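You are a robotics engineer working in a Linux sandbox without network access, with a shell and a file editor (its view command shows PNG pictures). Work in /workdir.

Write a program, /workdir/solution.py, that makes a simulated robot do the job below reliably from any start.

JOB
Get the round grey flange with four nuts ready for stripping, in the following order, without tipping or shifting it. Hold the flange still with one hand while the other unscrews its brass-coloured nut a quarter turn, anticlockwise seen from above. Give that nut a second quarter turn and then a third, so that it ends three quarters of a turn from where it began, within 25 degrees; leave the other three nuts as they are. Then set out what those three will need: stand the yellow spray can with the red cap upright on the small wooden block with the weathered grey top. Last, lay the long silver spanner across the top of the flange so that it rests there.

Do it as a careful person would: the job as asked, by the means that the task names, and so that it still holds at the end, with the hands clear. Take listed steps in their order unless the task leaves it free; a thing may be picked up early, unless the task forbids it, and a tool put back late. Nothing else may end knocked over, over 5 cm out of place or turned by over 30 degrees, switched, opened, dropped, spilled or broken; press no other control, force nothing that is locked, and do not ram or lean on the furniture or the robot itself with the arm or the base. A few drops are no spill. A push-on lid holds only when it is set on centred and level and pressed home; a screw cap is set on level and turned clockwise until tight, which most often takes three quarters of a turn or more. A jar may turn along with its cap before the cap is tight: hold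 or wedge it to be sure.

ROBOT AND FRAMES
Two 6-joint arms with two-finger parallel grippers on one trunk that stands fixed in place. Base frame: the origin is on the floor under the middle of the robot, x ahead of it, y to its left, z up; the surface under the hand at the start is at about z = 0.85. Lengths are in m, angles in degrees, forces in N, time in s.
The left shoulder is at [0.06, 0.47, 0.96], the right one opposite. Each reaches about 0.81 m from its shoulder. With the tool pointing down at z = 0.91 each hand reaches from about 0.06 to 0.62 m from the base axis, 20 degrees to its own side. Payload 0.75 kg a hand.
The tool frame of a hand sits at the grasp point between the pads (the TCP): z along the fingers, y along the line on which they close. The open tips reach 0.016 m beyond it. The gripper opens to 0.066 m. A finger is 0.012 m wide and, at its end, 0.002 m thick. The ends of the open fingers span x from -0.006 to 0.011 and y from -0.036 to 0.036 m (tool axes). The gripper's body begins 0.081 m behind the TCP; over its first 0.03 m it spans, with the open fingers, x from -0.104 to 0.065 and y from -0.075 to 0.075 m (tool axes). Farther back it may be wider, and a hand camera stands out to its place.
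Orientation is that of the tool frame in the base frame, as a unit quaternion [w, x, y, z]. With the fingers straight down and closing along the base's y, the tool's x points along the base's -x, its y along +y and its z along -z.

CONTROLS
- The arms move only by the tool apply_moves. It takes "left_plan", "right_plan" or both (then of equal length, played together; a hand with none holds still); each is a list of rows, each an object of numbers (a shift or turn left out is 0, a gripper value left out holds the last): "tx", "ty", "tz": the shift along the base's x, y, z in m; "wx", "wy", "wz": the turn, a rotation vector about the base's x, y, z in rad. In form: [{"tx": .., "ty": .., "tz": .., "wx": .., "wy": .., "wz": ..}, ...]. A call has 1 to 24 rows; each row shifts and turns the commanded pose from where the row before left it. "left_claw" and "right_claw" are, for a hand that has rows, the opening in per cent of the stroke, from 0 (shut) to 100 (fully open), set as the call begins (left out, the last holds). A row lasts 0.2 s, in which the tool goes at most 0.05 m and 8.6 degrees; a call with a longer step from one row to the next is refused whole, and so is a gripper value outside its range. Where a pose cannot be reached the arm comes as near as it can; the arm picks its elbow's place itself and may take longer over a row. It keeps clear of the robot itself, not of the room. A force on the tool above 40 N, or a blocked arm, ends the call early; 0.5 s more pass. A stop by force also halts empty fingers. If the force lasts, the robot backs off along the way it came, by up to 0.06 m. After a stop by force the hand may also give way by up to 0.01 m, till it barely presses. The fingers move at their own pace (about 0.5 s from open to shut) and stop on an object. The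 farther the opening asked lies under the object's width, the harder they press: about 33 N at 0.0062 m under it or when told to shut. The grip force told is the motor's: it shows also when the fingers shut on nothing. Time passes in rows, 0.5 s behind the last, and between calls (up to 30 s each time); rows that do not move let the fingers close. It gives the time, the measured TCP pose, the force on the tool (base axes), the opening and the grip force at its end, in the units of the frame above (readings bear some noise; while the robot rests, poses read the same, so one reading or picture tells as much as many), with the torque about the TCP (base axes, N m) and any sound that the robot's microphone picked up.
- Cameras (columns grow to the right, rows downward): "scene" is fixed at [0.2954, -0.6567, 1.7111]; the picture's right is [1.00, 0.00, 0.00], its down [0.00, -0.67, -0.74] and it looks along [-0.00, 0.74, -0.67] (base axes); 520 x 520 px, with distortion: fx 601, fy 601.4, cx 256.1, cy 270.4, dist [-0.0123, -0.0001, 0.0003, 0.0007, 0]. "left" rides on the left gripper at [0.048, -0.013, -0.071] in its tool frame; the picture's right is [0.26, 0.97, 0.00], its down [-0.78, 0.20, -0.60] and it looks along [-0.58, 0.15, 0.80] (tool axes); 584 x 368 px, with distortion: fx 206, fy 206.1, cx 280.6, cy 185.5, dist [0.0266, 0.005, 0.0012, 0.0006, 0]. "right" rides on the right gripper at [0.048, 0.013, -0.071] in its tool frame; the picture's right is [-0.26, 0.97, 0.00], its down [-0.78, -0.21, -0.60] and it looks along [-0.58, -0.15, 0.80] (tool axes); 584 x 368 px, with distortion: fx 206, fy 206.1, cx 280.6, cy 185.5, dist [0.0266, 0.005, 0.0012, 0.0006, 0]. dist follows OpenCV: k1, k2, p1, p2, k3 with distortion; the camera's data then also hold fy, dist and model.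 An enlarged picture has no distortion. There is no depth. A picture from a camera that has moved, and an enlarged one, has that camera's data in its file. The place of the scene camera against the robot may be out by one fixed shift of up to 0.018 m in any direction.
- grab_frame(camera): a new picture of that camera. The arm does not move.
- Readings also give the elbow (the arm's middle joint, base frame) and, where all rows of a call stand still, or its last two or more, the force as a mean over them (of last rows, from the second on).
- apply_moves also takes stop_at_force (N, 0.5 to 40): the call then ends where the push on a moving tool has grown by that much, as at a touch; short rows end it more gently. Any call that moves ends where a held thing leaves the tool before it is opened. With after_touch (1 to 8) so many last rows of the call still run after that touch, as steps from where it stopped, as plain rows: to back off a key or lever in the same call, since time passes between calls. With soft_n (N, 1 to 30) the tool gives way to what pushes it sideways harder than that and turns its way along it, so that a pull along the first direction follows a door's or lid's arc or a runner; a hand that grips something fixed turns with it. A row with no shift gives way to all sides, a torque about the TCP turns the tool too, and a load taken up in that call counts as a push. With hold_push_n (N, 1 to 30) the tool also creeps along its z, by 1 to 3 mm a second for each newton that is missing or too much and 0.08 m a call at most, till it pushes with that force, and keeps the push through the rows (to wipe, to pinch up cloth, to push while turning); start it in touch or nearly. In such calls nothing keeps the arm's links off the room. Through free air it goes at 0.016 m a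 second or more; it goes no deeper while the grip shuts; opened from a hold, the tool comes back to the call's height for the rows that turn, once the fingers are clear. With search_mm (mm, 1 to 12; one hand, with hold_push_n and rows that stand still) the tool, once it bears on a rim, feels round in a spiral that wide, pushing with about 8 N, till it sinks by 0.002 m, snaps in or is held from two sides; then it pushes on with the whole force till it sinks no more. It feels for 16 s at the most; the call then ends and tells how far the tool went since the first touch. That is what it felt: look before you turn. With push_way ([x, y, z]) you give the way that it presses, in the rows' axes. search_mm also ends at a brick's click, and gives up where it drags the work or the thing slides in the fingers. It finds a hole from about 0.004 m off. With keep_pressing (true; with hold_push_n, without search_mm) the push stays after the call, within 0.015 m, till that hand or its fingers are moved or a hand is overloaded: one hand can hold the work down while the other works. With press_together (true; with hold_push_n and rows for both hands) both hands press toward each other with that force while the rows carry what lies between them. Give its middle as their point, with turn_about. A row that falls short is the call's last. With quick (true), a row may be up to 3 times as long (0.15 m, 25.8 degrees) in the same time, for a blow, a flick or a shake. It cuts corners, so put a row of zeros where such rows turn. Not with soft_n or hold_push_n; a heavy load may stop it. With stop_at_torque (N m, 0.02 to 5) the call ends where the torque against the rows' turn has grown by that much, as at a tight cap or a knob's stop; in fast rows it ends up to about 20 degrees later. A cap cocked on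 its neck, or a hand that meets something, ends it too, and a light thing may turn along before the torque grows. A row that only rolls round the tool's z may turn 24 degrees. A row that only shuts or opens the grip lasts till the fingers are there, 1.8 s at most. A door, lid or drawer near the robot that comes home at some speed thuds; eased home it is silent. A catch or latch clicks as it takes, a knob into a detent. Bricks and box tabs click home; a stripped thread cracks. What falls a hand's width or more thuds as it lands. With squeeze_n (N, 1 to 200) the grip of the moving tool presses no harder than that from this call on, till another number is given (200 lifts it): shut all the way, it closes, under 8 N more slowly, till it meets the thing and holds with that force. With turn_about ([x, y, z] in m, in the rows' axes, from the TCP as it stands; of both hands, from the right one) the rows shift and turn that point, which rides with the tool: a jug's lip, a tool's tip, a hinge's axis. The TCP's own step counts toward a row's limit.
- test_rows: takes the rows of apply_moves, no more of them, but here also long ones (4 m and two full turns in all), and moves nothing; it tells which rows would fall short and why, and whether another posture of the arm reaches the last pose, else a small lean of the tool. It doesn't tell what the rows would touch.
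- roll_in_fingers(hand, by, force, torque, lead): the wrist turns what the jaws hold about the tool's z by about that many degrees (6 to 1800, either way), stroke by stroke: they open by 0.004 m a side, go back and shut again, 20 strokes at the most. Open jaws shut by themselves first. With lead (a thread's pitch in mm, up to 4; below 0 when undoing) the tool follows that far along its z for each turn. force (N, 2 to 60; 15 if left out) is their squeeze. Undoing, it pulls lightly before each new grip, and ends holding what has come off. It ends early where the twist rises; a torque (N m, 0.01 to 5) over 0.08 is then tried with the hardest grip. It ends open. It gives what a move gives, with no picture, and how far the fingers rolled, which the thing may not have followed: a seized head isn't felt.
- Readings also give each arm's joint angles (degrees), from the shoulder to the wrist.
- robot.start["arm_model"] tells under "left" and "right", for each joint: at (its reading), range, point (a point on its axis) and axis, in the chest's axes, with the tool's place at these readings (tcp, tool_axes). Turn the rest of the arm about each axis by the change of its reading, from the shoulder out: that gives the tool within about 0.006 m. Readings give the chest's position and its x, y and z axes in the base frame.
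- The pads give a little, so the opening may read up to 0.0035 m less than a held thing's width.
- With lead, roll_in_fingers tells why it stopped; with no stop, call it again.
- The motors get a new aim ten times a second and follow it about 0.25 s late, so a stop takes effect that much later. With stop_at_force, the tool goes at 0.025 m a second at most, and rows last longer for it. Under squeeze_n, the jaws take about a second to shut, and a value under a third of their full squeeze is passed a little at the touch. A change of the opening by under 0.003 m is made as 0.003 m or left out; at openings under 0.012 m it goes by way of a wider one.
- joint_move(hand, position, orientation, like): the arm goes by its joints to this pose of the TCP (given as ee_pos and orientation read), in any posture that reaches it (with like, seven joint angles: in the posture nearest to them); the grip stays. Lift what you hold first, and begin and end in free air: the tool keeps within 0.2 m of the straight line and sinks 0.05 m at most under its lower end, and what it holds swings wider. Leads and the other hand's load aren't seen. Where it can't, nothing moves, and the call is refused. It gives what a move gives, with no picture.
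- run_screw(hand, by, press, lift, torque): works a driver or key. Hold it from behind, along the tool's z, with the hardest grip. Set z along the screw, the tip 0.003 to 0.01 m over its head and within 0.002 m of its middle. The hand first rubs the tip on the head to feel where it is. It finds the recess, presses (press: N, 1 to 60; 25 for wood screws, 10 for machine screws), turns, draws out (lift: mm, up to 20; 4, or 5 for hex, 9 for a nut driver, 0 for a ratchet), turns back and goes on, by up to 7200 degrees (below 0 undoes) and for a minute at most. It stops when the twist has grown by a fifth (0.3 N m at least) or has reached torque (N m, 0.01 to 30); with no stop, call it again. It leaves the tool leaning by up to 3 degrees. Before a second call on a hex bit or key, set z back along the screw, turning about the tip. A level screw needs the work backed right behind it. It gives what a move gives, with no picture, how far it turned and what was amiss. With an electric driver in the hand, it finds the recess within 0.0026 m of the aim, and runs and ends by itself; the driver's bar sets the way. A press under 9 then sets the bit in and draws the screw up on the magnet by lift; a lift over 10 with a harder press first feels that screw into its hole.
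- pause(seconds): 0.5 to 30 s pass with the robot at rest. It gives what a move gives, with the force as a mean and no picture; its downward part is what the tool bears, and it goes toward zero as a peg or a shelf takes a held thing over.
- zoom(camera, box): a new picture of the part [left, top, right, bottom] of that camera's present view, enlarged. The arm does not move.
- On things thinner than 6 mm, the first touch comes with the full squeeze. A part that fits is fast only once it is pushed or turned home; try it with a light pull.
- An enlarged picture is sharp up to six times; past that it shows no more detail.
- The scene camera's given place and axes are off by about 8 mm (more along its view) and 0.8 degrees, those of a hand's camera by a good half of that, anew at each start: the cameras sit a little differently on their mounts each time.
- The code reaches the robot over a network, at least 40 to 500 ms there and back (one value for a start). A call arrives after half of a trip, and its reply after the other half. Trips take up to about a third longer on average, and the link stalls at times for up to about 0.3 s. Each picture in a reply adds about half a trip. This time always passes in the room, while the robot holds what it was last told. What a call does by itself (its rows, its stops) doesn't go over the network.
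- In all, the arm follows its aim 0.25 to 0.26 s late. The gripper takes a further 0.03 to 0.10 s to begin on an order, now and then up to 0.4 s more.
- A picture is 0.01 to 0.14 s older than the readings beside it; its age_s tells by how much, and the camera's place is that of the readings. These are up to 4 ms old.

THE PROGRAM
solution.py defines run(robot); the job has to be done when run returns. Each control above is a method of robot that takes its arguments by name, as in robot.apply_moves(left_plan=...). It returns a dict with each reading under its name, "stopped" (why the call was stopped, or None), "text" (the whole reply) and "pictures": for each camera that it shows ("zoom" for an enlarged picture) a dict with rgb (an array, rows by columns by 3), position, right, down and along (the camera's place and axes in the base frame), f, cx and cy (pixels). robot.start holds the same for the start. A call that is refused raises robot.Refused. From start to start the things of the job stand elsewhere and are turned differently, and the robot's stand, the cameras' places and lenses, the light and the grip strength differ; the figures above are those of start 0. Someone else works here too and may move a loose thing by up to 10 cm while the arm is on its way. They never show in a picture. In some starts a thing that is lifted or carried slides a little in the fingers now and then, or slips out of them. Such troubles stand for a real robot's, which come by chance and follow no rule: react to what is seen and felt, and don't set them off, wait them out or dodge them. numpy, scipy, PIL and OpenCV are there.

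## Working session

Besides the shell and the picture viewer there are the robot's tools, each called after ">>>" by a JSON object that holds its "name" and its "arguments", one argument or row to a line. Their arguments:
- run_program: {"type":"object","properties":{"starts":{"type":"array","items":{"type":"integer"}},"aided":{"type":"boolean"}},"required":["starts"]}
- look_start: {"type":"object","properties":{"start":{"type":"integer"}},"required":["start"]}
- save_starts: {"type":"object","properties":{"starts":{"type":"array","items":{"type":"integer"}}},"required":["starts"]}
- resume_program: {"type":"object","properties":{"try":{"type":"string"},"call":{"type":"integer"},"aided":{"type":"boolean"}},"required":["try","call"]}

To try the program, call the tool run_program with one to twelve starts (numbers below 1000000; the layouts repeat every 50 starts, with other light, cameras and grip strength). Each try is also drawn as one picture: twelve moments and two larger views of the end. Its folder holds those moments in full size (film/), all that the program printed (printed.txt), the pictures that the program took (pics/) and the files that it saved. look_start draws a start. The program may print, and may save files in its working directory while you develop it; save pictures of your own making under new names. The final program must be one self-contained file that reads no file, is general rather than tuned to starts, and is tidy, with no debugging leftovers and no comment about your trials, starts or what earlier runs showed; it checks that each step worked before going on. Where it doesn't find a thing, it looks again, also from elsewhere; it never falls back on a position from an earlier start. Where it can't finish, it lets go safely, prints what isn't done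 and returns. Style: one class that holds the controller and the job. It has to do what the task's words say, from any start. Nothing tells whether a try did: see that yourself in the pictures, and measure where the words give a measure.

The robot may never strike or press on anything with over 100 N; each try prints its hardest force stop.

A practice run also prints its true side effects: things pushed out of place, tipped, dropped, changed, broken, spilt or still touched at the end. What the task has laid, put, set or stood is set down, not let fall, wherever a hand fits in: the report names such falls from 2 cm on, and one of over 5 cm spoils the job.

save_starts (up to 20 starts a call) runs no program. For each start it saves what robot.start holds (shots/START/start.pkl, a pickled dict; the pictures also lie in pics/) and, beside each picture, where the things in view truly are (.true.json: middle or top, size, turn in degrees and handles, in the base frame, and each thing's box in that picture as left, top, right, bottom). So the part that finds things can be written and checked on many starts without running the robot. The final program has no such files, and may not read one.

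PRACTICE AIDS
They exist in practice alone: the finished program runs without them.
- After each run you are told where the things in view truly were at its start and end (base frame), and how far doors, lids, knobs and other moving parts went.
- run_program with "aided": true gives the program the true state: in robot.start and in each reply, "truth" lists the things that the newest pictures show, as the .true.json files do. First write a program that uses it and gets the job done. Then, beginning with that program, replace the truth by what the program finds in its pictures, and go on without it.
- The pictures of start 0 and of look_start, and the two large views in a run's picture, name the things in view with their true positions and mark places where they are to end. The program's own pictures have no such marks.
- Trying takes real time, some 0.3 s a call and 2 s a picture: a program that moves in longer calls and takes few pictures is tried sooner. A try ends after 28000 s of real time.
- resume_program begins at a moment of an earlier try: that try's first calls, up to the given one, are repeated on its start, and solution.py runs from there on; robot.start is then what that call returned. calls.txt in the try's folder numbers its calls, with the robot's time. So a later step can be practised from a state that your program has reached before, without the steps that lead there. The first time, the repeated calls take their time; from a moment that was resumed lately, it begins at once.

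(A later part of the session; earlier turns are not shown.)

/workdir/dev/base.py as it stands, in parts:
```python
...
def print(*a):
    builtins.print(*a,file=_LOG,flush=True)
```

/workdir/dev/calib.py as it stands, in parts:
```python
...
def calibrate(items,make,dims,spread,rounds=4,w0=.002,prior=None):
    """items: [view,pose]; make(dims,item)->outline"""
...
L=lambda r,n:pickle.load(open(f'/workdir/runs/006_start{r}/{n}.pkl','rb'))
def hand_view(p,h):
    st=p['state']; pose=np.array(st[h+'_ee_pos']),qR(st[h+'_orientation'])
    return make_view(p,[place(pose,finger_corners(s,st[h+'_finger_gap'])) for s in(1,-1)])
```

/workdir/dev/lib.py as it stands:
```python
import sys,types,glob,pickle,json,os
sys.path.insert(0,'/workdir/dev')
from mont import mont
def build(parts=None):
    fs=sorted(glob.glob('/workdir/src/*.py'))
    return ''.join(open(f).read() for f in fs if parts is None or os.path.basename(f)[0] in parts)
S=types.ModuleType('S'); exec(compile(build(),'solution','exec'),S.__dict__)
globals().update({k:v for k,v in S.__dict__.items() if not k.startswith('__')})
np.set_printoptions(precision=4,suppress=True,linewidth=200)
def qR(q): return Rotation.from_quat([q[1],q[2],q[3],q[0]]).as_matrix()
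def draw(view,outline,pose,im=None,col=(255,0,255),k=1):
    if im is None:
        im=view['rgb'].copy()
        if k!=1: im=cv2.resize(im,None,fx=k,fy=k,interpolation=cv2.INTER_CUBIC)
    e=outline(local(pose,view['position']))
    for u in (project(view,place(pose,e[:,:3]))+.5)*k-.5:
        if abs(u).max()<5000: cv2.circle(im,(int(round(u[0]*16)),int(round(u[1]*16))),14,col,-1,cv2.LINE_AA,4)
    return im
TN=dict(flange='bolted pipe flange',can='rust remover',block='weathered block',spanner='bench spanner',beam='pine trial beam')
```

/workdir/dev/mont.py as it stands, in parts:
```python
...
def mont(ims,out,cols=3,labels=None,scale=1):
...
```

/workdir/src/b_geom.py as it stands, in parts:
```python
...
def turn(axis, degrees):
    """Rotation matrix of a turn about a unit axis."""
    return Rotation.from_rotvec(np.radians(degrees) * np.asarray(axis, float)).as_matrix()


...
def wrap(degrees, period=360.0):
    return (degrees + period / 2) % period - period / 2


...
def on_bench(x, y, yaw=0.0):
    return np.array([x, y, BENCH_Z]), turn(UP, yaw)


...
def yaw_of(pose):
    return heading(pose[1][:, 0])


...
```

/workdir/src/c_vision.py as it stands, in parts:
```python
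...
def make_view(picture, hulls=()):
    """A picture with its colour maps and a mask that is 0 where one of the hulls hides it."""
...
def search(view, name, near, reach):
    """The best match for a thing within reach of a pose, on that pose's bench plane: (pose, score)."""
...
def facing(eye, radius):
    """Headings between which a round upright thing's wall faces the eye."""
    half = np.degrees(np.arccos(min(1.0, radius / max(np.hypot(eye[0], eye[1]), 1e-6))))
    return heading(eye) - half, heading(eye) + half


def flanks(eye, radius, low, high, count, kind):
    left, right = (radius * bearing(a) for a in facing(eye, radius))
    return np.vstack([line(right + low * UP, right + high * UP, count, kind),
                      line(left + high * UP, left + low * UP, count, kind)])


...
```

View /workdir/dev/m.png

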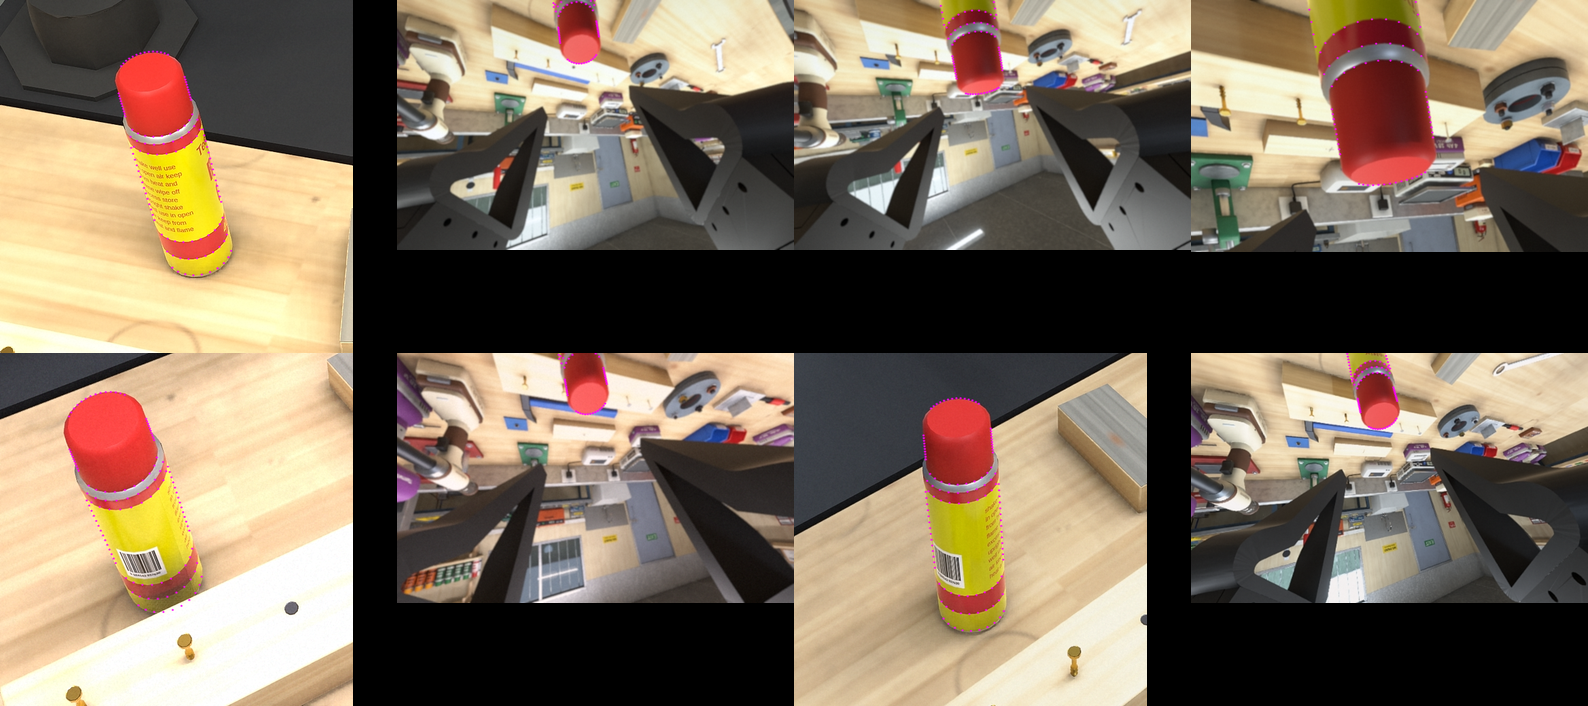

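```bash
cd /workdir; cat > dev/t_dims2.py <<'E'
from calib import *
RS=(8,10,11,17)
def fl(d,it=None):
    def o(eye):
        start,end=facing(eye,.075); count=int((end-start)/5)
        parts=[arc(.075,d['h'],end,start+360,72-count,GREYER),arc(d['bore'],d['h'],360,0,40,LIGHTER+GREYER)]
        if count>8: parts+=[arc(.075,d['h'],start+10,end-10,count,LIGHTER),arc(.075,d['z0'],start+10,end-10,count//2,(GREYER+DARKER)/2),flanks(eye,.075,.003,.031,3,GREYER)]
        return np.vstack(parts)
    return o
items=[];ims=[]
for r in RS:
    T=L(r,'truth')
    for n,k in (('s_flange','flange'),('s_block','block'),('s_spanner','spanner'),('l_f0','flange'),('l_f1','flange'),('l_f2','flange'),('r_f0','flange'),('r_f1','flange'),('l_b0','block'),('l_b0_z','block'),('r_b0','block'),('l_s0','spanner'),('l_s1','spanner')):
        try: pic=L(r,n)
        except FileNotFoundError: continue
        c=T[TN[k]]['centre']; v=make_view(pic) if n[0]=='s' else hand_view(pic,dict(l='left',r='right')[n[0]])
        p,sc=search(v,k,on_bench(c[0],c[1]),.06)
        t=.8 if n[0]=='s' else 4
        p,sup,vis=max([fit(v,OUTLINES[k],(p[0],p[1]@turn(UP,a)),[.03,.03,.02,t,t,.01 if k=='flange' else 8],.008) for a in((0,180) if k=='spanner' else(0,))],key=lambda r:r[1])
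        print(r,n,((p[0]-[c[0],c[1],.85])*1000).round(1),(p[1][:2,2]*57.3).round(1),round(wrap(yaw_of(p)-T[TN[k]]['yaw'],180),1) if k!='flange' else '',round(sc,2),round(sup,2),round(vis,2))
        if k=='flange' and sup>.5: items.append([v,p])
        if n[0]!='s' and r in(10,11): ims.append(draw(v,OUTLINES[k],p))
calibrate(items,fl,dict(h=.034,bore=.03,z0=0),np.array([.03,.03,.02,3,3,.01]))
mont(ims,'/workdir/dev/m.png',4,scale=.68)
E
python3 dev/t_dims2.py
```

```text
8 s_flange [-3.4  0.8  9.3] [-0.1 -0.2]  0.88 0.98 1.0
8 s_block [-6.2 -1.7  3.7] [1.2 0. ] -0.3 0.98 1.0 1.0
8 s_spanner [-5.9  1.8  8.7] [ 0.2 -0.1] 0.6 0.93 0.85 1.0
8 l_f0 [ 9.8 17.3 -5.1] [-1.8 -5.1]  0.88 0.95 1.0
8 l_f1 [ 5.5 14.1 -2.8] [-1.4 -5.5]  0.86 0.98 0.57
8 l_f2 [ 4.3 11.5 -2.9] [-1.2 -5.6]  0.83 0.93 0.53
8 l_b0 [18.3 18.3 -8.3] [-4.  -4.9] -3.4 0.91 0.98 1.0
8 l_b0_z [19.4 17.4 -8.8] [-4.5 -4.6] -3.2 0.93 0.99 1.0
8 r_b0 [ -0.2  -9.3 -18.5] [1.3 2.1] -2.5 0.96 1.0 0.74
8 l_s0 [ 8.2 17.4 25.4] [0.9 0.3] -2.9 0.83 0.9 0.83
8 l_s1 [ 1.5  1.4 12.2] [ 0.3 -2.7] -5.0 0.83 0.92 0.66
10 s_flange [-29.4   3.4  20.9] [ 1.2 -0.5]  0.87 0.97 1.0
10 s_block [-30.2   2.   23.8] [1.5 0.5] -0.0 0.98 0.97 1.0
10 s_spanner [-30.1   6.4  28.2] [ 0.6 -0.4] -0.0 0.98 0.7 1.0
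10 l_f0 [10.  -0.9 -1.1] [-1.   0.5]  0.89 0.98 1.0
10 l_f1 [ 4.5 -2.7 -0.7] [-0.3  0.2]  0.87 0.94 0.77
10 l_f2 [ 4.3 -2.9 -0.6] [-0.4  0.3]  0.85 0.94 0.7
10 r_f0 [-3.9  1.  -2.1] [ 1.2 -1. ]  0.87 0.93 0.93
10 r_f1 [-1.9 -1.7 -0.6] [ 1.4 -1. ]  0.8 0.87 0.83
10 l_b0 [10.2 -1.3  6.6] [-1.6 -0.2] 2.6 0.96 0.96 1.0
10 l_b0_z [ 9.8 -2.7  6.9] [-0.6  0.8] 1.5 0.93 0.99 1.0
10 r_b0 [-7.8  2.3 -1.1] [-0.3  2.1] -0.3 0.96 0.98 0.81
10 l_s0 [ 6.  16.3 14.7] [-0.8 -2.8] 1.5 0.99 0.99 0.7
10 l_s1 [3.2 5.9 5.6] [-0.8 -2.6] 1.2 0.96 1.0 0.64
11 s_flange [ 4.8 -6.  19.1] [-0.1 -0. ]  0.82 0.94 1.0
11 s_block [ 4.7 -8.9 21.3] [0.1 0.1] 0.1 0.99 0.91 1.0
11 s_spanner [ 4.  -4.4 18.2] [0.2 0.1] -0.7 0.95 0.77 1.0
11 l_f0 [-3.7 -7.5  0.2] [-0.3  0.8]  0.86 0.98 0.98
11 l_f1 [-5.1 -5.3  0.8] [-0.1  0.5]  0.9 0.96 0.7
11 l_f2 [-5.2 -4.7  1.1] [-0.1  0.5]  0.87 0.97 0.59
11 r_f0 [ 7.2 19.   9.5] [-3.6  0.2]  0.83 0.89 1.0
11 r_f1 [ 1.1 13.3 12.9] [-4.1  0.7]  0.44 0.8 0.9
11 l_b0 [-8.4 -4.3  1.5] [-0.4 -0.3] 1.0 0.51 1.0 1.0
11 l_b0_z [-8.6 -4.   3. ] [-0.1  0.2] 0.4 0.96 1.0 1.0
11 r_b0 [14.2 16.6  5.1] [-3.9  1.8] 2.0 0.98 1.0 1.0
11 l_s0 [-8.8 19.4 29.2] [ 0.3 -3.4] -0.0 0.82 0.96 0.7
11 l_s1 [-34.6 -29.8   5.3] [-0.2  0.2] 0.2 0.37 0.28 0.64
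17 s_flange [ 7.  -5.2 13.7] [0.1 0. ]  0.86 0.93 1.0
17 s_block [ 8.1 -8.9 17.9] [0.  0.1] -0.5 0.98 0.99 1.0
17 s_spanner [ 7.6 -7.2 16.8] [0.3 0.4] -0.4 0.74 0.92 1.0
17 l_f0 [ 4.1  1.5 -4.7] [-0.9 -0.7]  0.85 0.98 1.0
17 l_f1 [ 5.4  0.8 -2.8] [-1.2 -1.4]  0.72 0.95 0.57
17 l_f2 [ 4.2  0.3 -2.5] [-1.3 -1.6]  0.67 0.92 0.59
17 r_f0 [7.1 2.2 1.7] [-0.9  0.2]  0.83 0.93 0.95
17 r_f1 [5.8 0.4 1.5] [-0.9  0. ]  0.8 0.92 0.85
17 l_b0 [ 3.2 -0.4 -5.3] [-1.8 -1.8] -1.7 0.94 0.72 1.0
17 l_b0_z [ 3.3  0.6 -2.6] [-2.2 -1.1] -2.1 0.98 0.97 1.0
17 r_b0 [ 6.2  5.3 -4.8] [-0.8  1. ] 0.7 0.95 0.8 0.85
17 l_s0 [ 1.6 12.1  7.3] [-0.5 -1.9] -2.7 0.8 1.0 0.73
17 l_s1 [  3.4 -17.9   2.1] [ 0.8 -2.2] -3.2 0.59 0.67 0.7
{'h': 0.0342, 'bore': 0.0298, 'z0': 0.0003} rms 0.12046382545581073
```

View /workdir/dev/m.png

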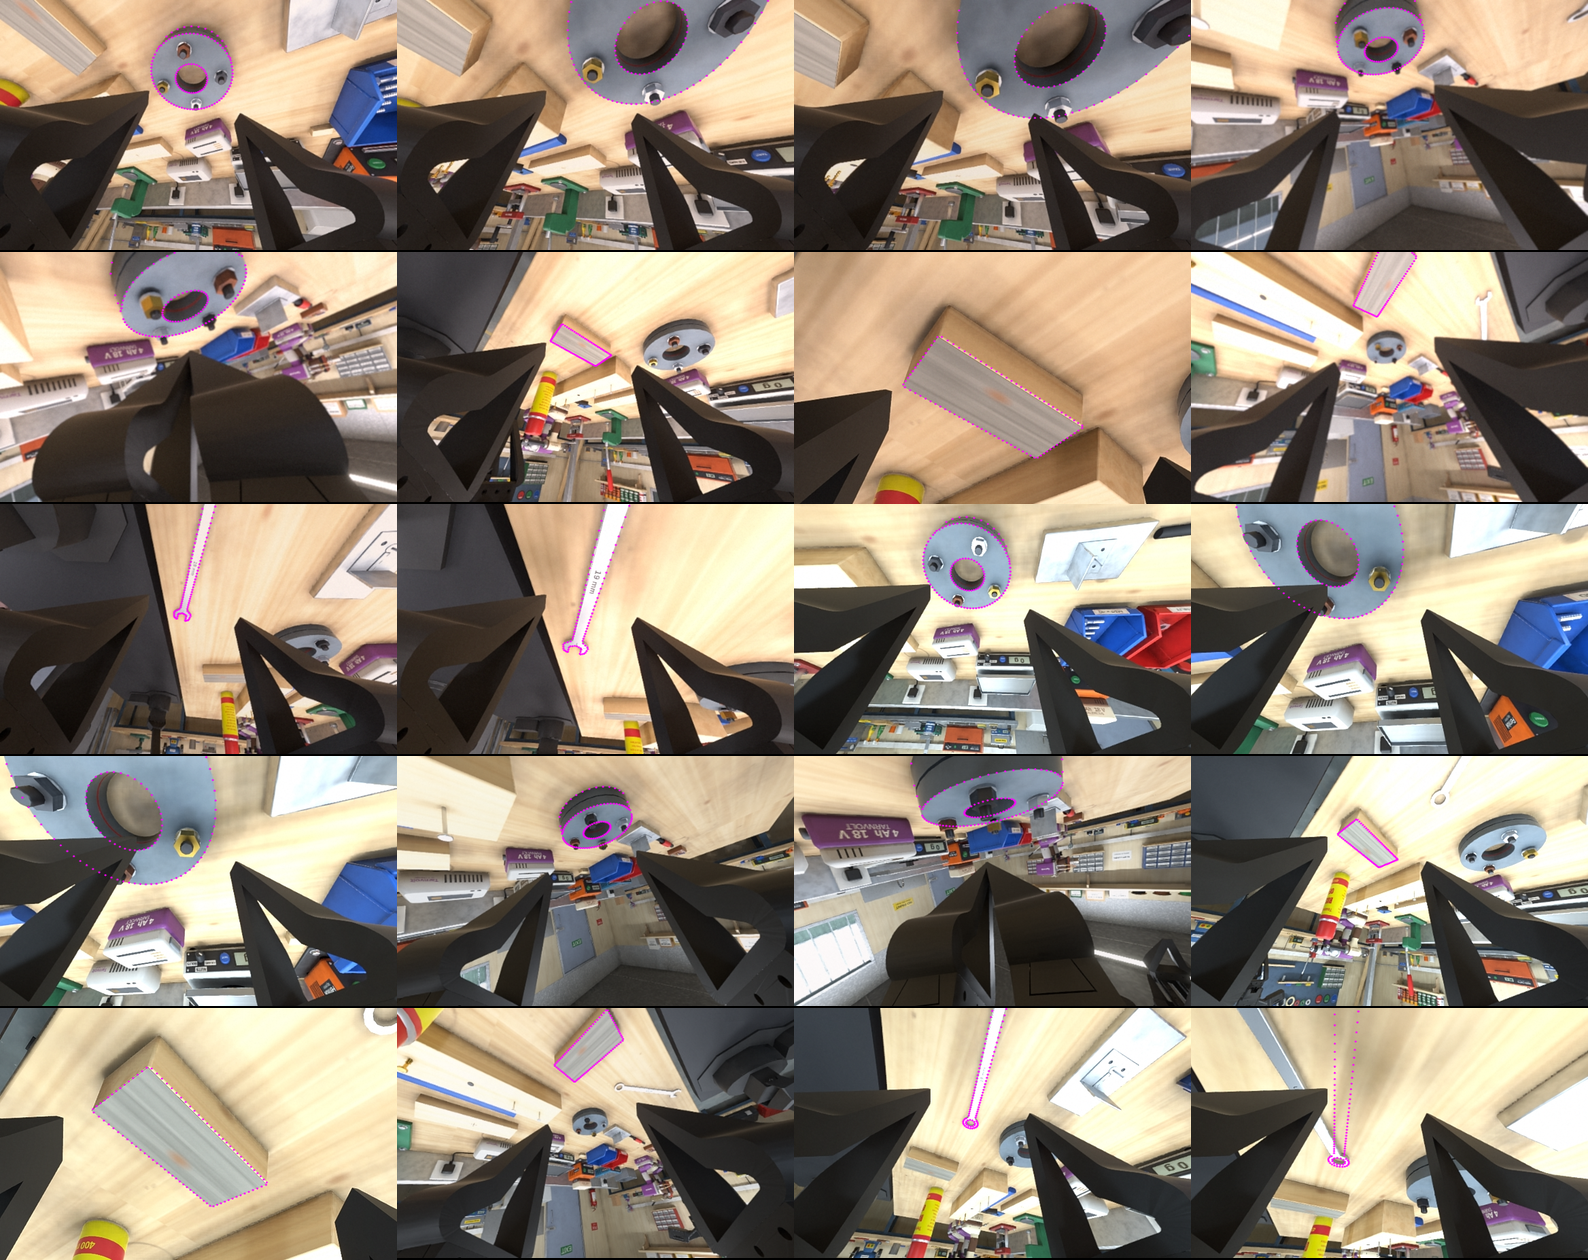

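```bash
cd /workdir && ls -la . src dev runs && cat src/a_head.py src/b_geom.py
```

```text
.:
total 40
drwxr-xr-x  8 agent agent 4096 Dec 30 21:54 .
drwxr-xr-x 22 root  root  4096 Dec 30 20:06 ..
drwxr-xr-x  2 agent agent 4096 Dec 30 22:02 dev
drwxr-xr-x  2 agent agent 4096 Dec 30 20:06 pics
drwxr-xr-x  9 agent agent 4096 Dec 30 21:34 runs
drwxr-xr-x 37 agent agent 4096 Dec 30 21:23 shots
-rw-r--r--  1 agent agent 6081 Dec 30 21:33 solution.py
drwxr-xr-x  2 agent agent 4096 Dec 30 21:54 src
drwxr-xr-x  3 agent agent 4096 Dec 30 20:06 start0

dev:
total 10900
drwxr-xr-x 2 agent agent    4096 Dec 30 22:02 .
drwxr-xr-x 8 agent agent    4096 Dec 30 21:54 ..
-rw-r--r-- 1 agent agent    3718 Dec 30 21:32 base.py
-rw-r--r-- 1 agent agent    2330 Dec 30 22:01 calib.py
-rw-r--r-- 1 agent agent    1563 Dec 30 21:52 cols.py
-rw-r--r-- 1 agent agent    1517 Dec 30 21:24 e1.py
-rw-r--r-- 1 agent agent    1360 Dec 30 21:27 e2.py
-rw-r--r-- 1 agent agent     988 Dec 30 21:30 e3.py
-rw-r--r-- 1 agent agent    2363 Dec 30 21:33 e4.py
-rw-r--r-- 1 agent agent    1588 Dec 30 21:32 grid.py
-rw-r--r-- 1 agent agent    1122 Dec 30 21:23 layouts.py
-rw-r--r-- 1 agent agent    1091 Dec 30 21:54 lib.py
-rw-r--r-- 1 agent agent 2873832 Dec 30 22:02 m.png
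-rw-r--r-- 1 agent agent  611502 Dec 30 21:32 m2.png
-rw-r--r-- 1 agent agent    1117 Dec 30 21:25 mont.py
-rw-r--r-- 1 agent agent     439 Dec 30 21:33 rect.py
-rw-r--r-- 1 agent agent 2281391 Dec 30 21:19 scenes_0.png
-rw-r--r-- 1 agent agent 2171727 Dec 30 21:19 scenes_12.png
-rw-r--r-- 1 agent agent  822746 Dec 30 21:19 scenes_18.png
-rw-r--r-- 1 agent agent 2318548 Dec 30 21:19 scenes_6.png
-rw-r--r-- 1 agent agent    1355 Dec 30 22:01 t_dims.py
-rw-r--r-- 1 agent agent    1649 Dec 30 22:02 t_dims2.py
-rw-r--r-- 1 agent agent    1112 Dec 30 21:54 t_scene.py

runs:
total 36
drwxr-xr-x 9 agent agent 4096 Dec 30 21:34 .
drwxr-xr-x 8 agent agent 4096 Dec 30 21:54 ..
drwxr-xr-x 4 agent agent 4096 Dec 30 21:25 003_start6
drwxr-xr-x 4 agent agent 4096 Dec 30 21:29 004_start11
drwxr-xr-x 4 agent agent 4096 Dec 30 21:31 005_start16
drwxr-xr-x 4 agent agent 4096 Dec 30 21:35 006_start10
drwxr-xr-x 4 agent agent 4096 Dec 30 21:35 006_start11
drwxr-xr-x 4 agent agent 4096 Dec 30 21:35 006_start17
drwxr-xr-x 4 agent agent 4096 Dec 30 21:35 006_start8

src:
total 32
drwxr-xr-x 2 agent agent  4096 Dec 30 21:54 .
drwxr-xr-x 8 agent agent  4096 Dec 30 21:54 ..
-rw-r--r-- 1 agent agent  1301 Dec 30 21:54 a_head.py
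-rw-r--r-- 1 agent agent  1869 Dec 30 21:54 b_geom.py
-rw-r--r-- 1 agent agent 14746 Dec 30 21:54 c_vision.py
"""Ready a bolted flange for stripping.

The right hand holds the flange down while the left turns the brass nut by three
quarter turns. Then the spray can is stood on the block and the spanner is laid
across the flange.

The scene camera gives the layout. The arms' readings are off by millimetres and
degrees, so each hand looks at a thing with its own camera before it touches it
and aims at the thing as it appears in that arm's own readings.

A pose is a pair (position, rotation matrix) in the base frame. A thing's pose has
its origin on the bench under its middle. Angles are in degrees.
"""
import cv2
import numpy as np
from scipy.ndimage import gaussian_filter1d
from scipy.spatial.transform import Rotation

UP = np.array([0.0, 0.0, 1.0])
BENCH_Z = 0.85

# The things of the job (m). The flange's x axis points at the brass nut.
FLANGE_R, BORE_R, FLANGE_H, BOLT_R = 0.075, 0.030, 0.034, 0.054
NUT_FLATS, BRASS_TOP, STUD_R, STUD_TOP = 0.019, 0.0513, 0.0053, 0.056
CAN_R, CAN_H, CAP_R = 0.030, 0.235, 0.027
BLOCK = (0.150, 0.070, 0.040)
BEAM, NAIL_TOP = (0.420, 0.090, 0.070), 0.102
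SPANNER_L, SPANNER_W, SPANNER_H = 0.268, 0.0147, 0.0065
TOP = dict(flange=FLANGE_H, block=BLOCK[2], beam=BEAM[2], spanner=SPANNER_H, can=CAN_H)

# The gripper (m, tool frame).
FULL_GAP, TIP_Z = 0.066, 0.0156


# ------------------------------------------------------------------ geometry

def turn(axis, degrees):
    """Rotation matrix of a turn about a unit axis."""
    return Rotation.from_rotvec(np.radians(degrees) * np.asarray(axis, float)).as_matrix()


def rotvec(matrix):
    return Rotation.from_matrix(matrix).as_rotvec()


def heading(vector):
    return float(np.degrees(np.arctan2(vector[1], vector[0])))


def bearing(degrees):
    """Level unit vector with this heading."""
    return np.array([np.cos(np.radians(degrees)), np.sin(np.radians(degrees)), 0.0])


def wrap(degrees, period=360.0):
    return (degrees + period / 2) % period - period / 2


def level_distance(a, b):
    return float(np.hypot(a[0] - b[0], a[1] - b[1]))


def tool_axes(yaw, pitch, roll=0.0):
    """Tool orientation; the fingers point level at pitch 0 and straight down at 90."""
    down = np.diag([-1.0, 1.0, -1.0])
    return turn(UP, yaw) @ turn([0, 1, 0], pitch - 90) @ down @ turn(UP, roll)


def on_bench(x, y, yaw=0.0):
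    return np.array([x, y, BENCH_Z]), turn(UP, yaw)


def place(pose, points):
    """Points given in a pose's own frame, in the frame that the pose is given in."""
    return pose[0] + np.asarray(points, float) @ pose[1].T


def local(pose, points):
    return (np.asarray(points, float) - pose[0]) @ pose[1]


def yaw_of(pose):
    return heading(pose[1][:, 0])


def tilt_of(pose):
    return float(np.degrees(np.arccos(np.clip(pose[1][2, 2], -1, 1))))


def finger_corners(side, gap):
    """Corners of one finger's hull in the tool frame."""
    y = gap / 2 + np.array([0, 0.002, 0.002, 0, 0.003, 0.022, 0.021, 0.003, 0.004, 0.022, 0.022, 0.004])
    x = [0.0085, 0.0085, -0.0015, -0.0015, 0.030, 0.030, -0.029, -0.029, 0.02, 0.02, -0.02, -0.02]
    z = [TIP_Z] * 4 + [-0.045, -0.045, -0.052, -0.052] + [-0.076] * 4
    return np.c_[x, side * y, z]
```

```bash
cd /workdir && cat src/c_vision.py
```

```text
# -------------------------------------------------------------------- vision

# What the inside of an edge has against its outside, as weights on: lighter,
# darker, bluer, yellower, redder, greener. A clear edge scores 1 or more.
LIGHTER = np.array([9.0, 0, 0, 0, 0, 0])
DARKER = np.array([0, 5.0, 0, 0, 0, 0])
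GREYER = np.array([0, 0, 11.0, 0, 0, 0])
YELLOWER = np.array([0, 0, 0, 5.0, 0, 0])
REDDER = np.array([0, 0, 0, 0, 5.0, 0])
GREENER = np.array([0, 0, 0, 0, 0, 5.0])


def project(view, points):
    """Pixels at which points show; those behind the camera land far outside."""
    d = np.asarray(points, float) - view["position"]
    depth = d @ view["along"]
    x, y = (np.clip(d @ view[a] / np.maximum(depth, 1e-4), -4, 4) for a in ("right", "down"))
    k1, k2, p1, p2, k3 = view.get("dist", np.zeros(5))
    r2 = x * x + y * y
    gain = 1 + r2 * (k1 + r2 * (k2 + r2 * k3))
    gain = np.maximum(gain, 0.7)
    u = x * gain + 2 * p1 * x * y + p2 * (r2 + 2 * x * x)
    v = y * gain + p1 * (r2 + 2 * y * y) + 2 * p2 * x * y
    pixels = np.stack([view["f"] * u + view["cx"], view.get("fy", view["f"]) * v + view["cy"]], -1)
    return np.where(depth[..., None] > 1e-4, pixels, -1e4)


def sample(image, pixels):
    """Image values at a 2-D array of pixels; 0 outside the image."""
    pixels = pixels.astype(np.float32)
    return cv2.remap(image, pixels[..., 0], pixels[..., 1], cv2.INTER_LINEAR)


def colour_maps(rgb):
    """Lightness, blueness and redness of each pixel."""
    r, g, b = cv2.split(cv2.GaussianBlur(rgb.astype(np.float32), (0, 0), 0.7))
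    return cv2.merge([(r + g + b) / 765, (b - r) / (b + r + 20), (r - g) / (r + g + 20)])


def make_view(picture, hulls=()):
    """A picture with its colour maps and a mask that is 0 where one of the hulls hides it."""
    view = dict(picture, maps=colour_maps(picture["rgb"]))
    clear = np.ones(picture["rgb"].shape[:2], np.float32)
    for hull in hulls:
        ahead = hull[(hull - view["position"]) @ view["along"] > 0.004]
        if len(ahead) > 2:
            pixels = project(dict(view, dist=np.zeros(5)), ahead)
            cv2.fillConvexPoly(clear, cv2.convexHull(pixels.astype(np.int32)), 0)
    margin = int(0.025 * view["f"]) | 1 if hulls else 1
    view["clear"] = cv2.erode(clear, np.ones((margin, margin)))
    return view


def ramp(value, low, high):
    return np.clip((value - low) / (high - low), 0, 1)


def wood_colour(view):
    """Lightness, blueness and redness of the bench top in this view."""
    x, y = np.meshgrid(np.arange(0.25, 0.75, 0.01), np.arange(-0.7, 0.7, 0.01))
    pixels = project(view, np.dstack([x, y, np.full_like(x, BENCH_Z)]))
    seen = sample(view["maps"], pixels)[sample(view["clear"], pixels) > 0.99]
    light, blue, red = seen.T
    wood = seen[(light > 0.35) & (blue < -0.06) & (blue > -0.4) & (red < 0.2)]
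    return np.median(wood, axis=0) if len(wood) > 30 else np.array([0.8, -0.18, 0.07])


def surface_classes(maps, wood):
    """How well each pixel matches the surfaces that matter, from 0 to 1."""
    light, blue, red = maps[..., 0] / wood[0], maps[..., 1] - wood[1], maps[..., 2] - wood[2]
    plain = ramp(blue, 0.45, 0.35) * ramp(np.abs(red + 0.05), 0.16, 0.10)
    return dict(
        wood=ramp(blue, 0.08, 0.03) * ramp(blue, -0.22, -0.14) * ramp(light, 0.35, 0.5) * ramp(red, 0.2, 0.12),
        flange=plain * ramp(blue, 0.11, 0.17) * ramp(light, 0.3, 0.42) * ramp(light, 0.98, 0.86),
        block=plain * ramp(blue, 0.01, 0.05) * ramp(blue, 0.20, 0.15) * ramp(light, 0.42, 0.55) * ramp(light, 1.04, 0.96),
        beam=plain * ramp(blue + light - 1, 0.04, 0.12) * ramp(light, 0.98, 1.04),
        spanner=plain * ramp(blue, 0.04, 0.13) * ramp(light, 0.35, 0.5),
        red=ramp(red, 0.15, 0.25) * ramp(maps[..., 1], -0.15, -0.25) * ramp(light, 0.1, 0.2),
        yellow=ramp(blue, -0.18, -0.32) * ramp(red, 0.14, 0.07) * ramp(light, 0.15, 0.3))


def templates(name, u, v):
    """(surface, region, weight) triples that describe a flat-topped thing from above."""
    def box(length, width):
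        return (np.abs(u) < length / 2) & (np.abs(v) < width / 2)

    r = np.hypot(u, v)
    if name == "flange":
        return [("flange", (r > BORE_R + 0.003) & (r < FLANGE_R - 0.003), 1.0),
                ("flange", (r > FLANGE_R + 0.01) & (r < FLANGE_R + 0.04), -0.8),
                ("flange", r < BORE_R - 0.005, -0.15)]
    if name == "spanner":
        beside = (np.abs(u) < 0.09) & (np.abs(np.abs(v) - 0.022) < 0.006)
        beyond = (np.abs(np.abs(u) - 0.165) < 0.02) & (np.abs(v) < 0.008)
        return [("spanner", box(0.24, 0.010), 1.0), ("spanner", beside & (v > 0), -0.6),
                ("spanner", beside & (v < 0), -0.6), ("spanner", beyond, -0.5)]
    length, width, _ = BLOCK if name == "block" else BEAM
    return [(name, box(length - 0.006, width - 0.006), 1.0),
            (name, box(length + 0.05, width + 0.05) & ~box(length + 0.01, width + 0.01), -0.9)]


def search(view, name, near, reach):
    """The best match for a thing within reach of a pose, on that pose's bench plane: (pose, score)."""
    step = 0.003 if name == "spanner" else 0.004
    half = int(dict(flange=0.12, block=0.12, spanner=0.19, beam=0.25, can=0.02)[name] / step)
    span = int(reach / step) + half
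    x, y = np.meshgrid(*[np.arange(-span, span + 1) * step] * 2)
    plane = near[0], near[1] @ turn(UP, -yaw_of(near))
    wood = wood_colour(view)

    def layer(height):
        pixels = project(view, place(plane, np.dstack([x, y, np.full_like(x, height)])))
        clear = (sample(view["clear"], pixels) > 0.99).astype(np.float32)
        return surface_classes(sample(view["maps"], pixels), wood), clear

    def mean_over(values, clear, region, least):
        kernel = (region / region.sum()).astype(np.float32)
        total, seen = (cv2.filter2D(a.astype(np.float32), -1, kernel, borderType=cv2.BORDER_CONSTANT)
                       for a in (values * clear, clear))
        return total / np.maximum(seen, least)

    ku, kv = np.meshgrid(*[np.arange(-half, half + 1) * step] * 2)
    if name == "can":
        disc = np.hypot(ku, kv) < 0.02
        bands = [("red", 0.225, 0.25), ("red", 0.205, 0.25), ("red", 0.30, -0.25), ("yellow", 0.205, -0.2),
                 ("yellow", 0.13, 0.25), ("yellow", 0.10, 0.15), ("yellow", 0.07, 0.1), ("yellow", -0.06, -0.1)]
        layers = [(layer(height), surface, weight) for surface, height, weight in bands]
        scores = [(0.0, sum(w * mean_over(classes[s], clear, disc, 0.6) for (classes, clear), s, w in layers))]
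    else:
        classes, clear = layer(TOP[name])
        scores = []
        for yaw in np.arange(0.0, 180.0, dict(flange=180, block=9, spanner=3, beam=4)[name]):
            c, s = np.cos(np.radians(yaw)), np.sin(np.radians(yaw))
            scores.append((yaw, sum(w * mean_over(classes[surface], clear, region, 0.5 if w > 0 else 0.3)
                                    for surface, region, w in templates(name, c * ku + s * kv, c * kv - s * ku))))
    inside = np.hypot(x, y) <= reach
    yaw, score = max(scores, key=lambda pair: pair[1][inside].max())
    best = np.unravel_index(np.argmax(np.where(inside, score, -9)), score.shape)
    return (place(plane, [x[best], y[best], 0]), plane[1] @ turn(UP, yaw)), float(score[best])


def line(a, b, count, kind):
    """Edge points (position, direction, kind) from a to b, with the inside on their left."""
    a, b = np.asarray(a, float), np.asarray(b, float)
    along = (np.arange(count)[:, None] + 0.5) / count
    return np.c_[a + along * (b - a), np.tile(np.r_[(b - a) / np.linalg.norm(b - a), kind], (count, 1))]


def arc(radius, z, start, end, count, kind, centre=(0.0, 0.0)):
    a = np.radians(start + (end - start) * (np.arange(count) + 0.5) / count)
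    way = np.sign(end - start)
    return np.c_[centre[0] + radius * np.cos(a), centre[1] + radius * np.sin(a), np.full(count, z),
                 -way * np.sin(a), way * np.cos(a), np.zeros(count), np.tile(kind, (count, 1))]


def polygon(corners, z, spacing, kind):
    pairs = zip(corners, corners[1:] + corners[:1])
    return np.vstack([line([*a, z], [*b, z], max(2, round(level_distance(a, b) / spacing)), kind) for a, b in pairs])


def facing(eye, radius):
    """Headings between which a round upright thing's wall faces the eye."""
    half = np.degrees(np.arccos(min(1.0, radius / max(np.hypot(eye[0], eye[1]), 1e-6))))
    return heading(eye) - half, heading(eye) + half


def flanks(eye, radius, low, high, count, kind):
    left, right = (radius * bearing(a) for a in facing(eye, radius))
    return np.vstack([line(right + low * UP, right + high * UP, count, kind),
                      line(left + high * UP, left + low * UP, count, kind)])


def flange_outline(eye):
    start, end = facing(eye, FLANGE_R)
    count = int((end - start) / 5)
    parts = [arc(FLANGE_R, FLANGE_H, end, start + 360, 72 - count, GREYER),
             arc(BORE_R, FLANGE_H, 360, 0, 40, LIGHTER + GREYER)]
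    if count > 8:
        parts += [arc(FLANGE_R, FLANGE_H, start + 10, end - 10, count, LIGHTER),
                  arc(FLANGE_R, 0.0, start + 10, end - 10, count // 2, (GREYER + DARKER) / 2),
                  flanks(eye, FLANGE_R, 0.003, FLANGE_H - 0.003, 3, GREYER)]
    return np.vstack(parts)


def nut_outline(eye):
    """The brass nut's top face, with a corner on the x axis, and the end of its stud."""
    corners = [tuple(NUT_FLATS / np.sqrt(3) * bearing(60 * k)[:2]) for k in range(6)]
    edges = polygon(corners, BRASS_TOP, 0.0012, YELLOWER + LIGHTER)
    start, end = facing(eye, STUD_R)
    return np.vstack([edges, arc(STUD_R, BRASS_TOP, start, end, 10, DARKER)])


def can_outline(eye):
    start, end = facing(eye, CAN_R)
    front = start + 12, end - 12
    parts = [flanks(eye, CAN_R, 0.045, 0.150, 14, YELLOWER), flanks(eye, CAN_R, 0.160, 0.172, 3, REDDER),
             flanks(eye, CAP_R, 0.190, 0.226, 10, REDDER), arc(CAN_R, 0.0, *front, 10, YELLOWER),
             arc(CAN_R, 0.158, *front, 10, REDDER), arc(CAP_R, 0.185, *front, 10, REDDER)]
    if eye[2] > CAN_H:
        parts.append(arc(CAP_R - 0.002, CAN_H - 0.001, end + 10, start + 350, 14, REDDER))
    return np.vstack(parts)


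def slab_outline(size, kind):
    x, y = size[0] / 2, size[1] / 2
    return polygon([(x, y), (-x, y), (-x, -y), (x, -y)], size[2], size[1] / 14, kind)


def spanner_outline(eye):
    """The spanner with its ring at -x and its open jaw at +x."""
    w, z = SPANNER_W / 2, SPANNER_H
    jaw = [(0.100, -w), (0.111, -0.0193), (0.128, -0.0175), (0.134, -0.0098), (0.116, -0.0098), (0.111, 0.0)]
    jaw += [(x, -y) for x, y in reversed(jaw[:-1])]
    return np.vstack([line([-0.10, -w, z], [0.098, -w, z], 36, GREYER), line([0.098, w, z], [-0.10, w, z], 36, GREYER),
                      arc(0.016, z, 35, 325, 18, GREYER, (-0.118, 0)), arc(0.010, z, 360, 0, 12, GREYER, (-0.118, 0))]
                     + [line([*a, z], [*b, z], 3, GREYER) for a, b in zip(jaw, jaw[1:])])


OUTLINES = dict(flange=flange_outline, can=can_outline, spanner=spanner_outline,
                block=lambda eye: slab_outline(BLOCK, 1.3 * GREYER),
                beam=lambda eye: slab_outline(BEAM, (LIGHTER + GREYER) * 0.7))


def nudged(pose, change):
    """A pose shifted by change[:3] and turned about its own origin by the rotation vector change[3:]."""
    return pose[0] + change[:3], Rotation.from_rotvec(change[3:]).as_matrix() @ pose[1]


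def find_edges(view, pixels, normals, kinds, window):
    """For each point, the offset along its normal to the likeliest edge, and that edge's strength."""
    blur = max(1.0, window / 4)
    steps = np.arange(-int(2.5 * window + 3 * blur), int(2.5 * window + 3 * blur) + 1)
    spots = pixels[:, None] + steps[None, :, None] * normals[:, None]
    sideways = blur * normals[:, None, ::-1] * [1, -1]
    profile = sum(sample(view["maps"], spots + k * sideways) for k in (-1, 0, 1)) / 3
    fall = -gaussian_filter1d(profile, blur, axis=1, order=1, mode="nearest") * 2.5 * np.hypot(blur, 1.2)
    response = (np.maximum(np.stack([fall, -fall], -1), 0).reshape(*fall.shape[:2], 6) * kinds[:, None]).sum(-1)
    response *= gaussian_filter1d(sample(view["clear"], spots), blur, axis=1) > 0.98
    before, middle, after = response[:, :-2], response[:, 1:-1], response[:, 2:]
    peak = (middle > before) & (middle >= after) & (before > 0) & (after > 0)
    score = peak * np.tanh(middle) * np.exp(-0.5 * (steps[1:-1] / window) ** 2)
    row, best = np.arange(len(pixels)), score.argmax(axis=1)
    a, b, c = before[row, best], middle[row, best], after[row, best]
    offset = steps[1:-1][best] + 0.5 * (c - a) / np.maximum(2 * b - a - c, 1e-6)
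    found = score[row, best] > 0.01
    return np.where(found, offset, 0.0), found * ramp(b, 0.15, 0.7)


def fit(view, outline, guess, spread, window):
    """Draw an outline onto the picture's edges.

    spread holds how far the guess may be off (x, y, z in m, then turns about them in
    degrees) and window how far its edges may be from the true ones (m). Returns the
    pose, the share of the visible outline that lies on edges, and the share visible.
    """
    prior = np.r_[spread[:3], np.radians(spread[3:])] ** -2.0
    pose = guess
    middle = place(guess, outline(local(guess, view["position"]))[:, :3]).mean(axis=0)
    scale = view["f"] / np.linalg.norm(middle - view["position"])
    finest = max(1.2, 0.0006 * scale)
    for width in np.r_[np.geomspace(max(window * scale, finest), finest, 9), finest, finest]:
        edges = outline(local(pose, view["position"]))
        pixels = project(view, place(pose, edges[:, :3]))
        along = project(view, place(pose, edges[:, :3] + 1e-4 * edges[:, 3:6])) - pixels
        normals = along[:, ::-1] * [-1, 1] / (np.linalg.norm(along, axis=1, keepdims=True) + 1e-12)
        visible = sample(view["clear"], pixels[None])[0] > 0.99
        offset, strength = find_edges(view, pixels, normals, edges[:, 6:], width)
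        slopes = np.stack([((project(view, place(nudged(pose, 1e-5 * axis), edges[:, :3])) - pixels)
                            * normals).sum(axis=1) / 1e-5 for axis in np.eye(6)], axis=1) * visible[:, None]
        strayed = np.r_[pose[0] - guess[0], rotvec(pose[1] @ guess[1].T)]
        change = np.zeros(6)
        for _ in range(4):
            weight = strength / (1 + ((offset - slopes @ change) / (0.6 * width)) ** 2) ** 2 / width ** 2
            change = np.linalg.solve(slopes.T @ (weight[:, None] * slopes) + np.diag(prior),
                                     slopes.T @ (weight * offset) - prior * strayed)
        pose = nudged(pose, change)
    on_edge = strength * (np.abs(offset - slopes @ change) < 1.3 * finest) * visible
    return pose, float(on_edge.sum() / max(visible.sum(), 1)), float(visible.mean())
```

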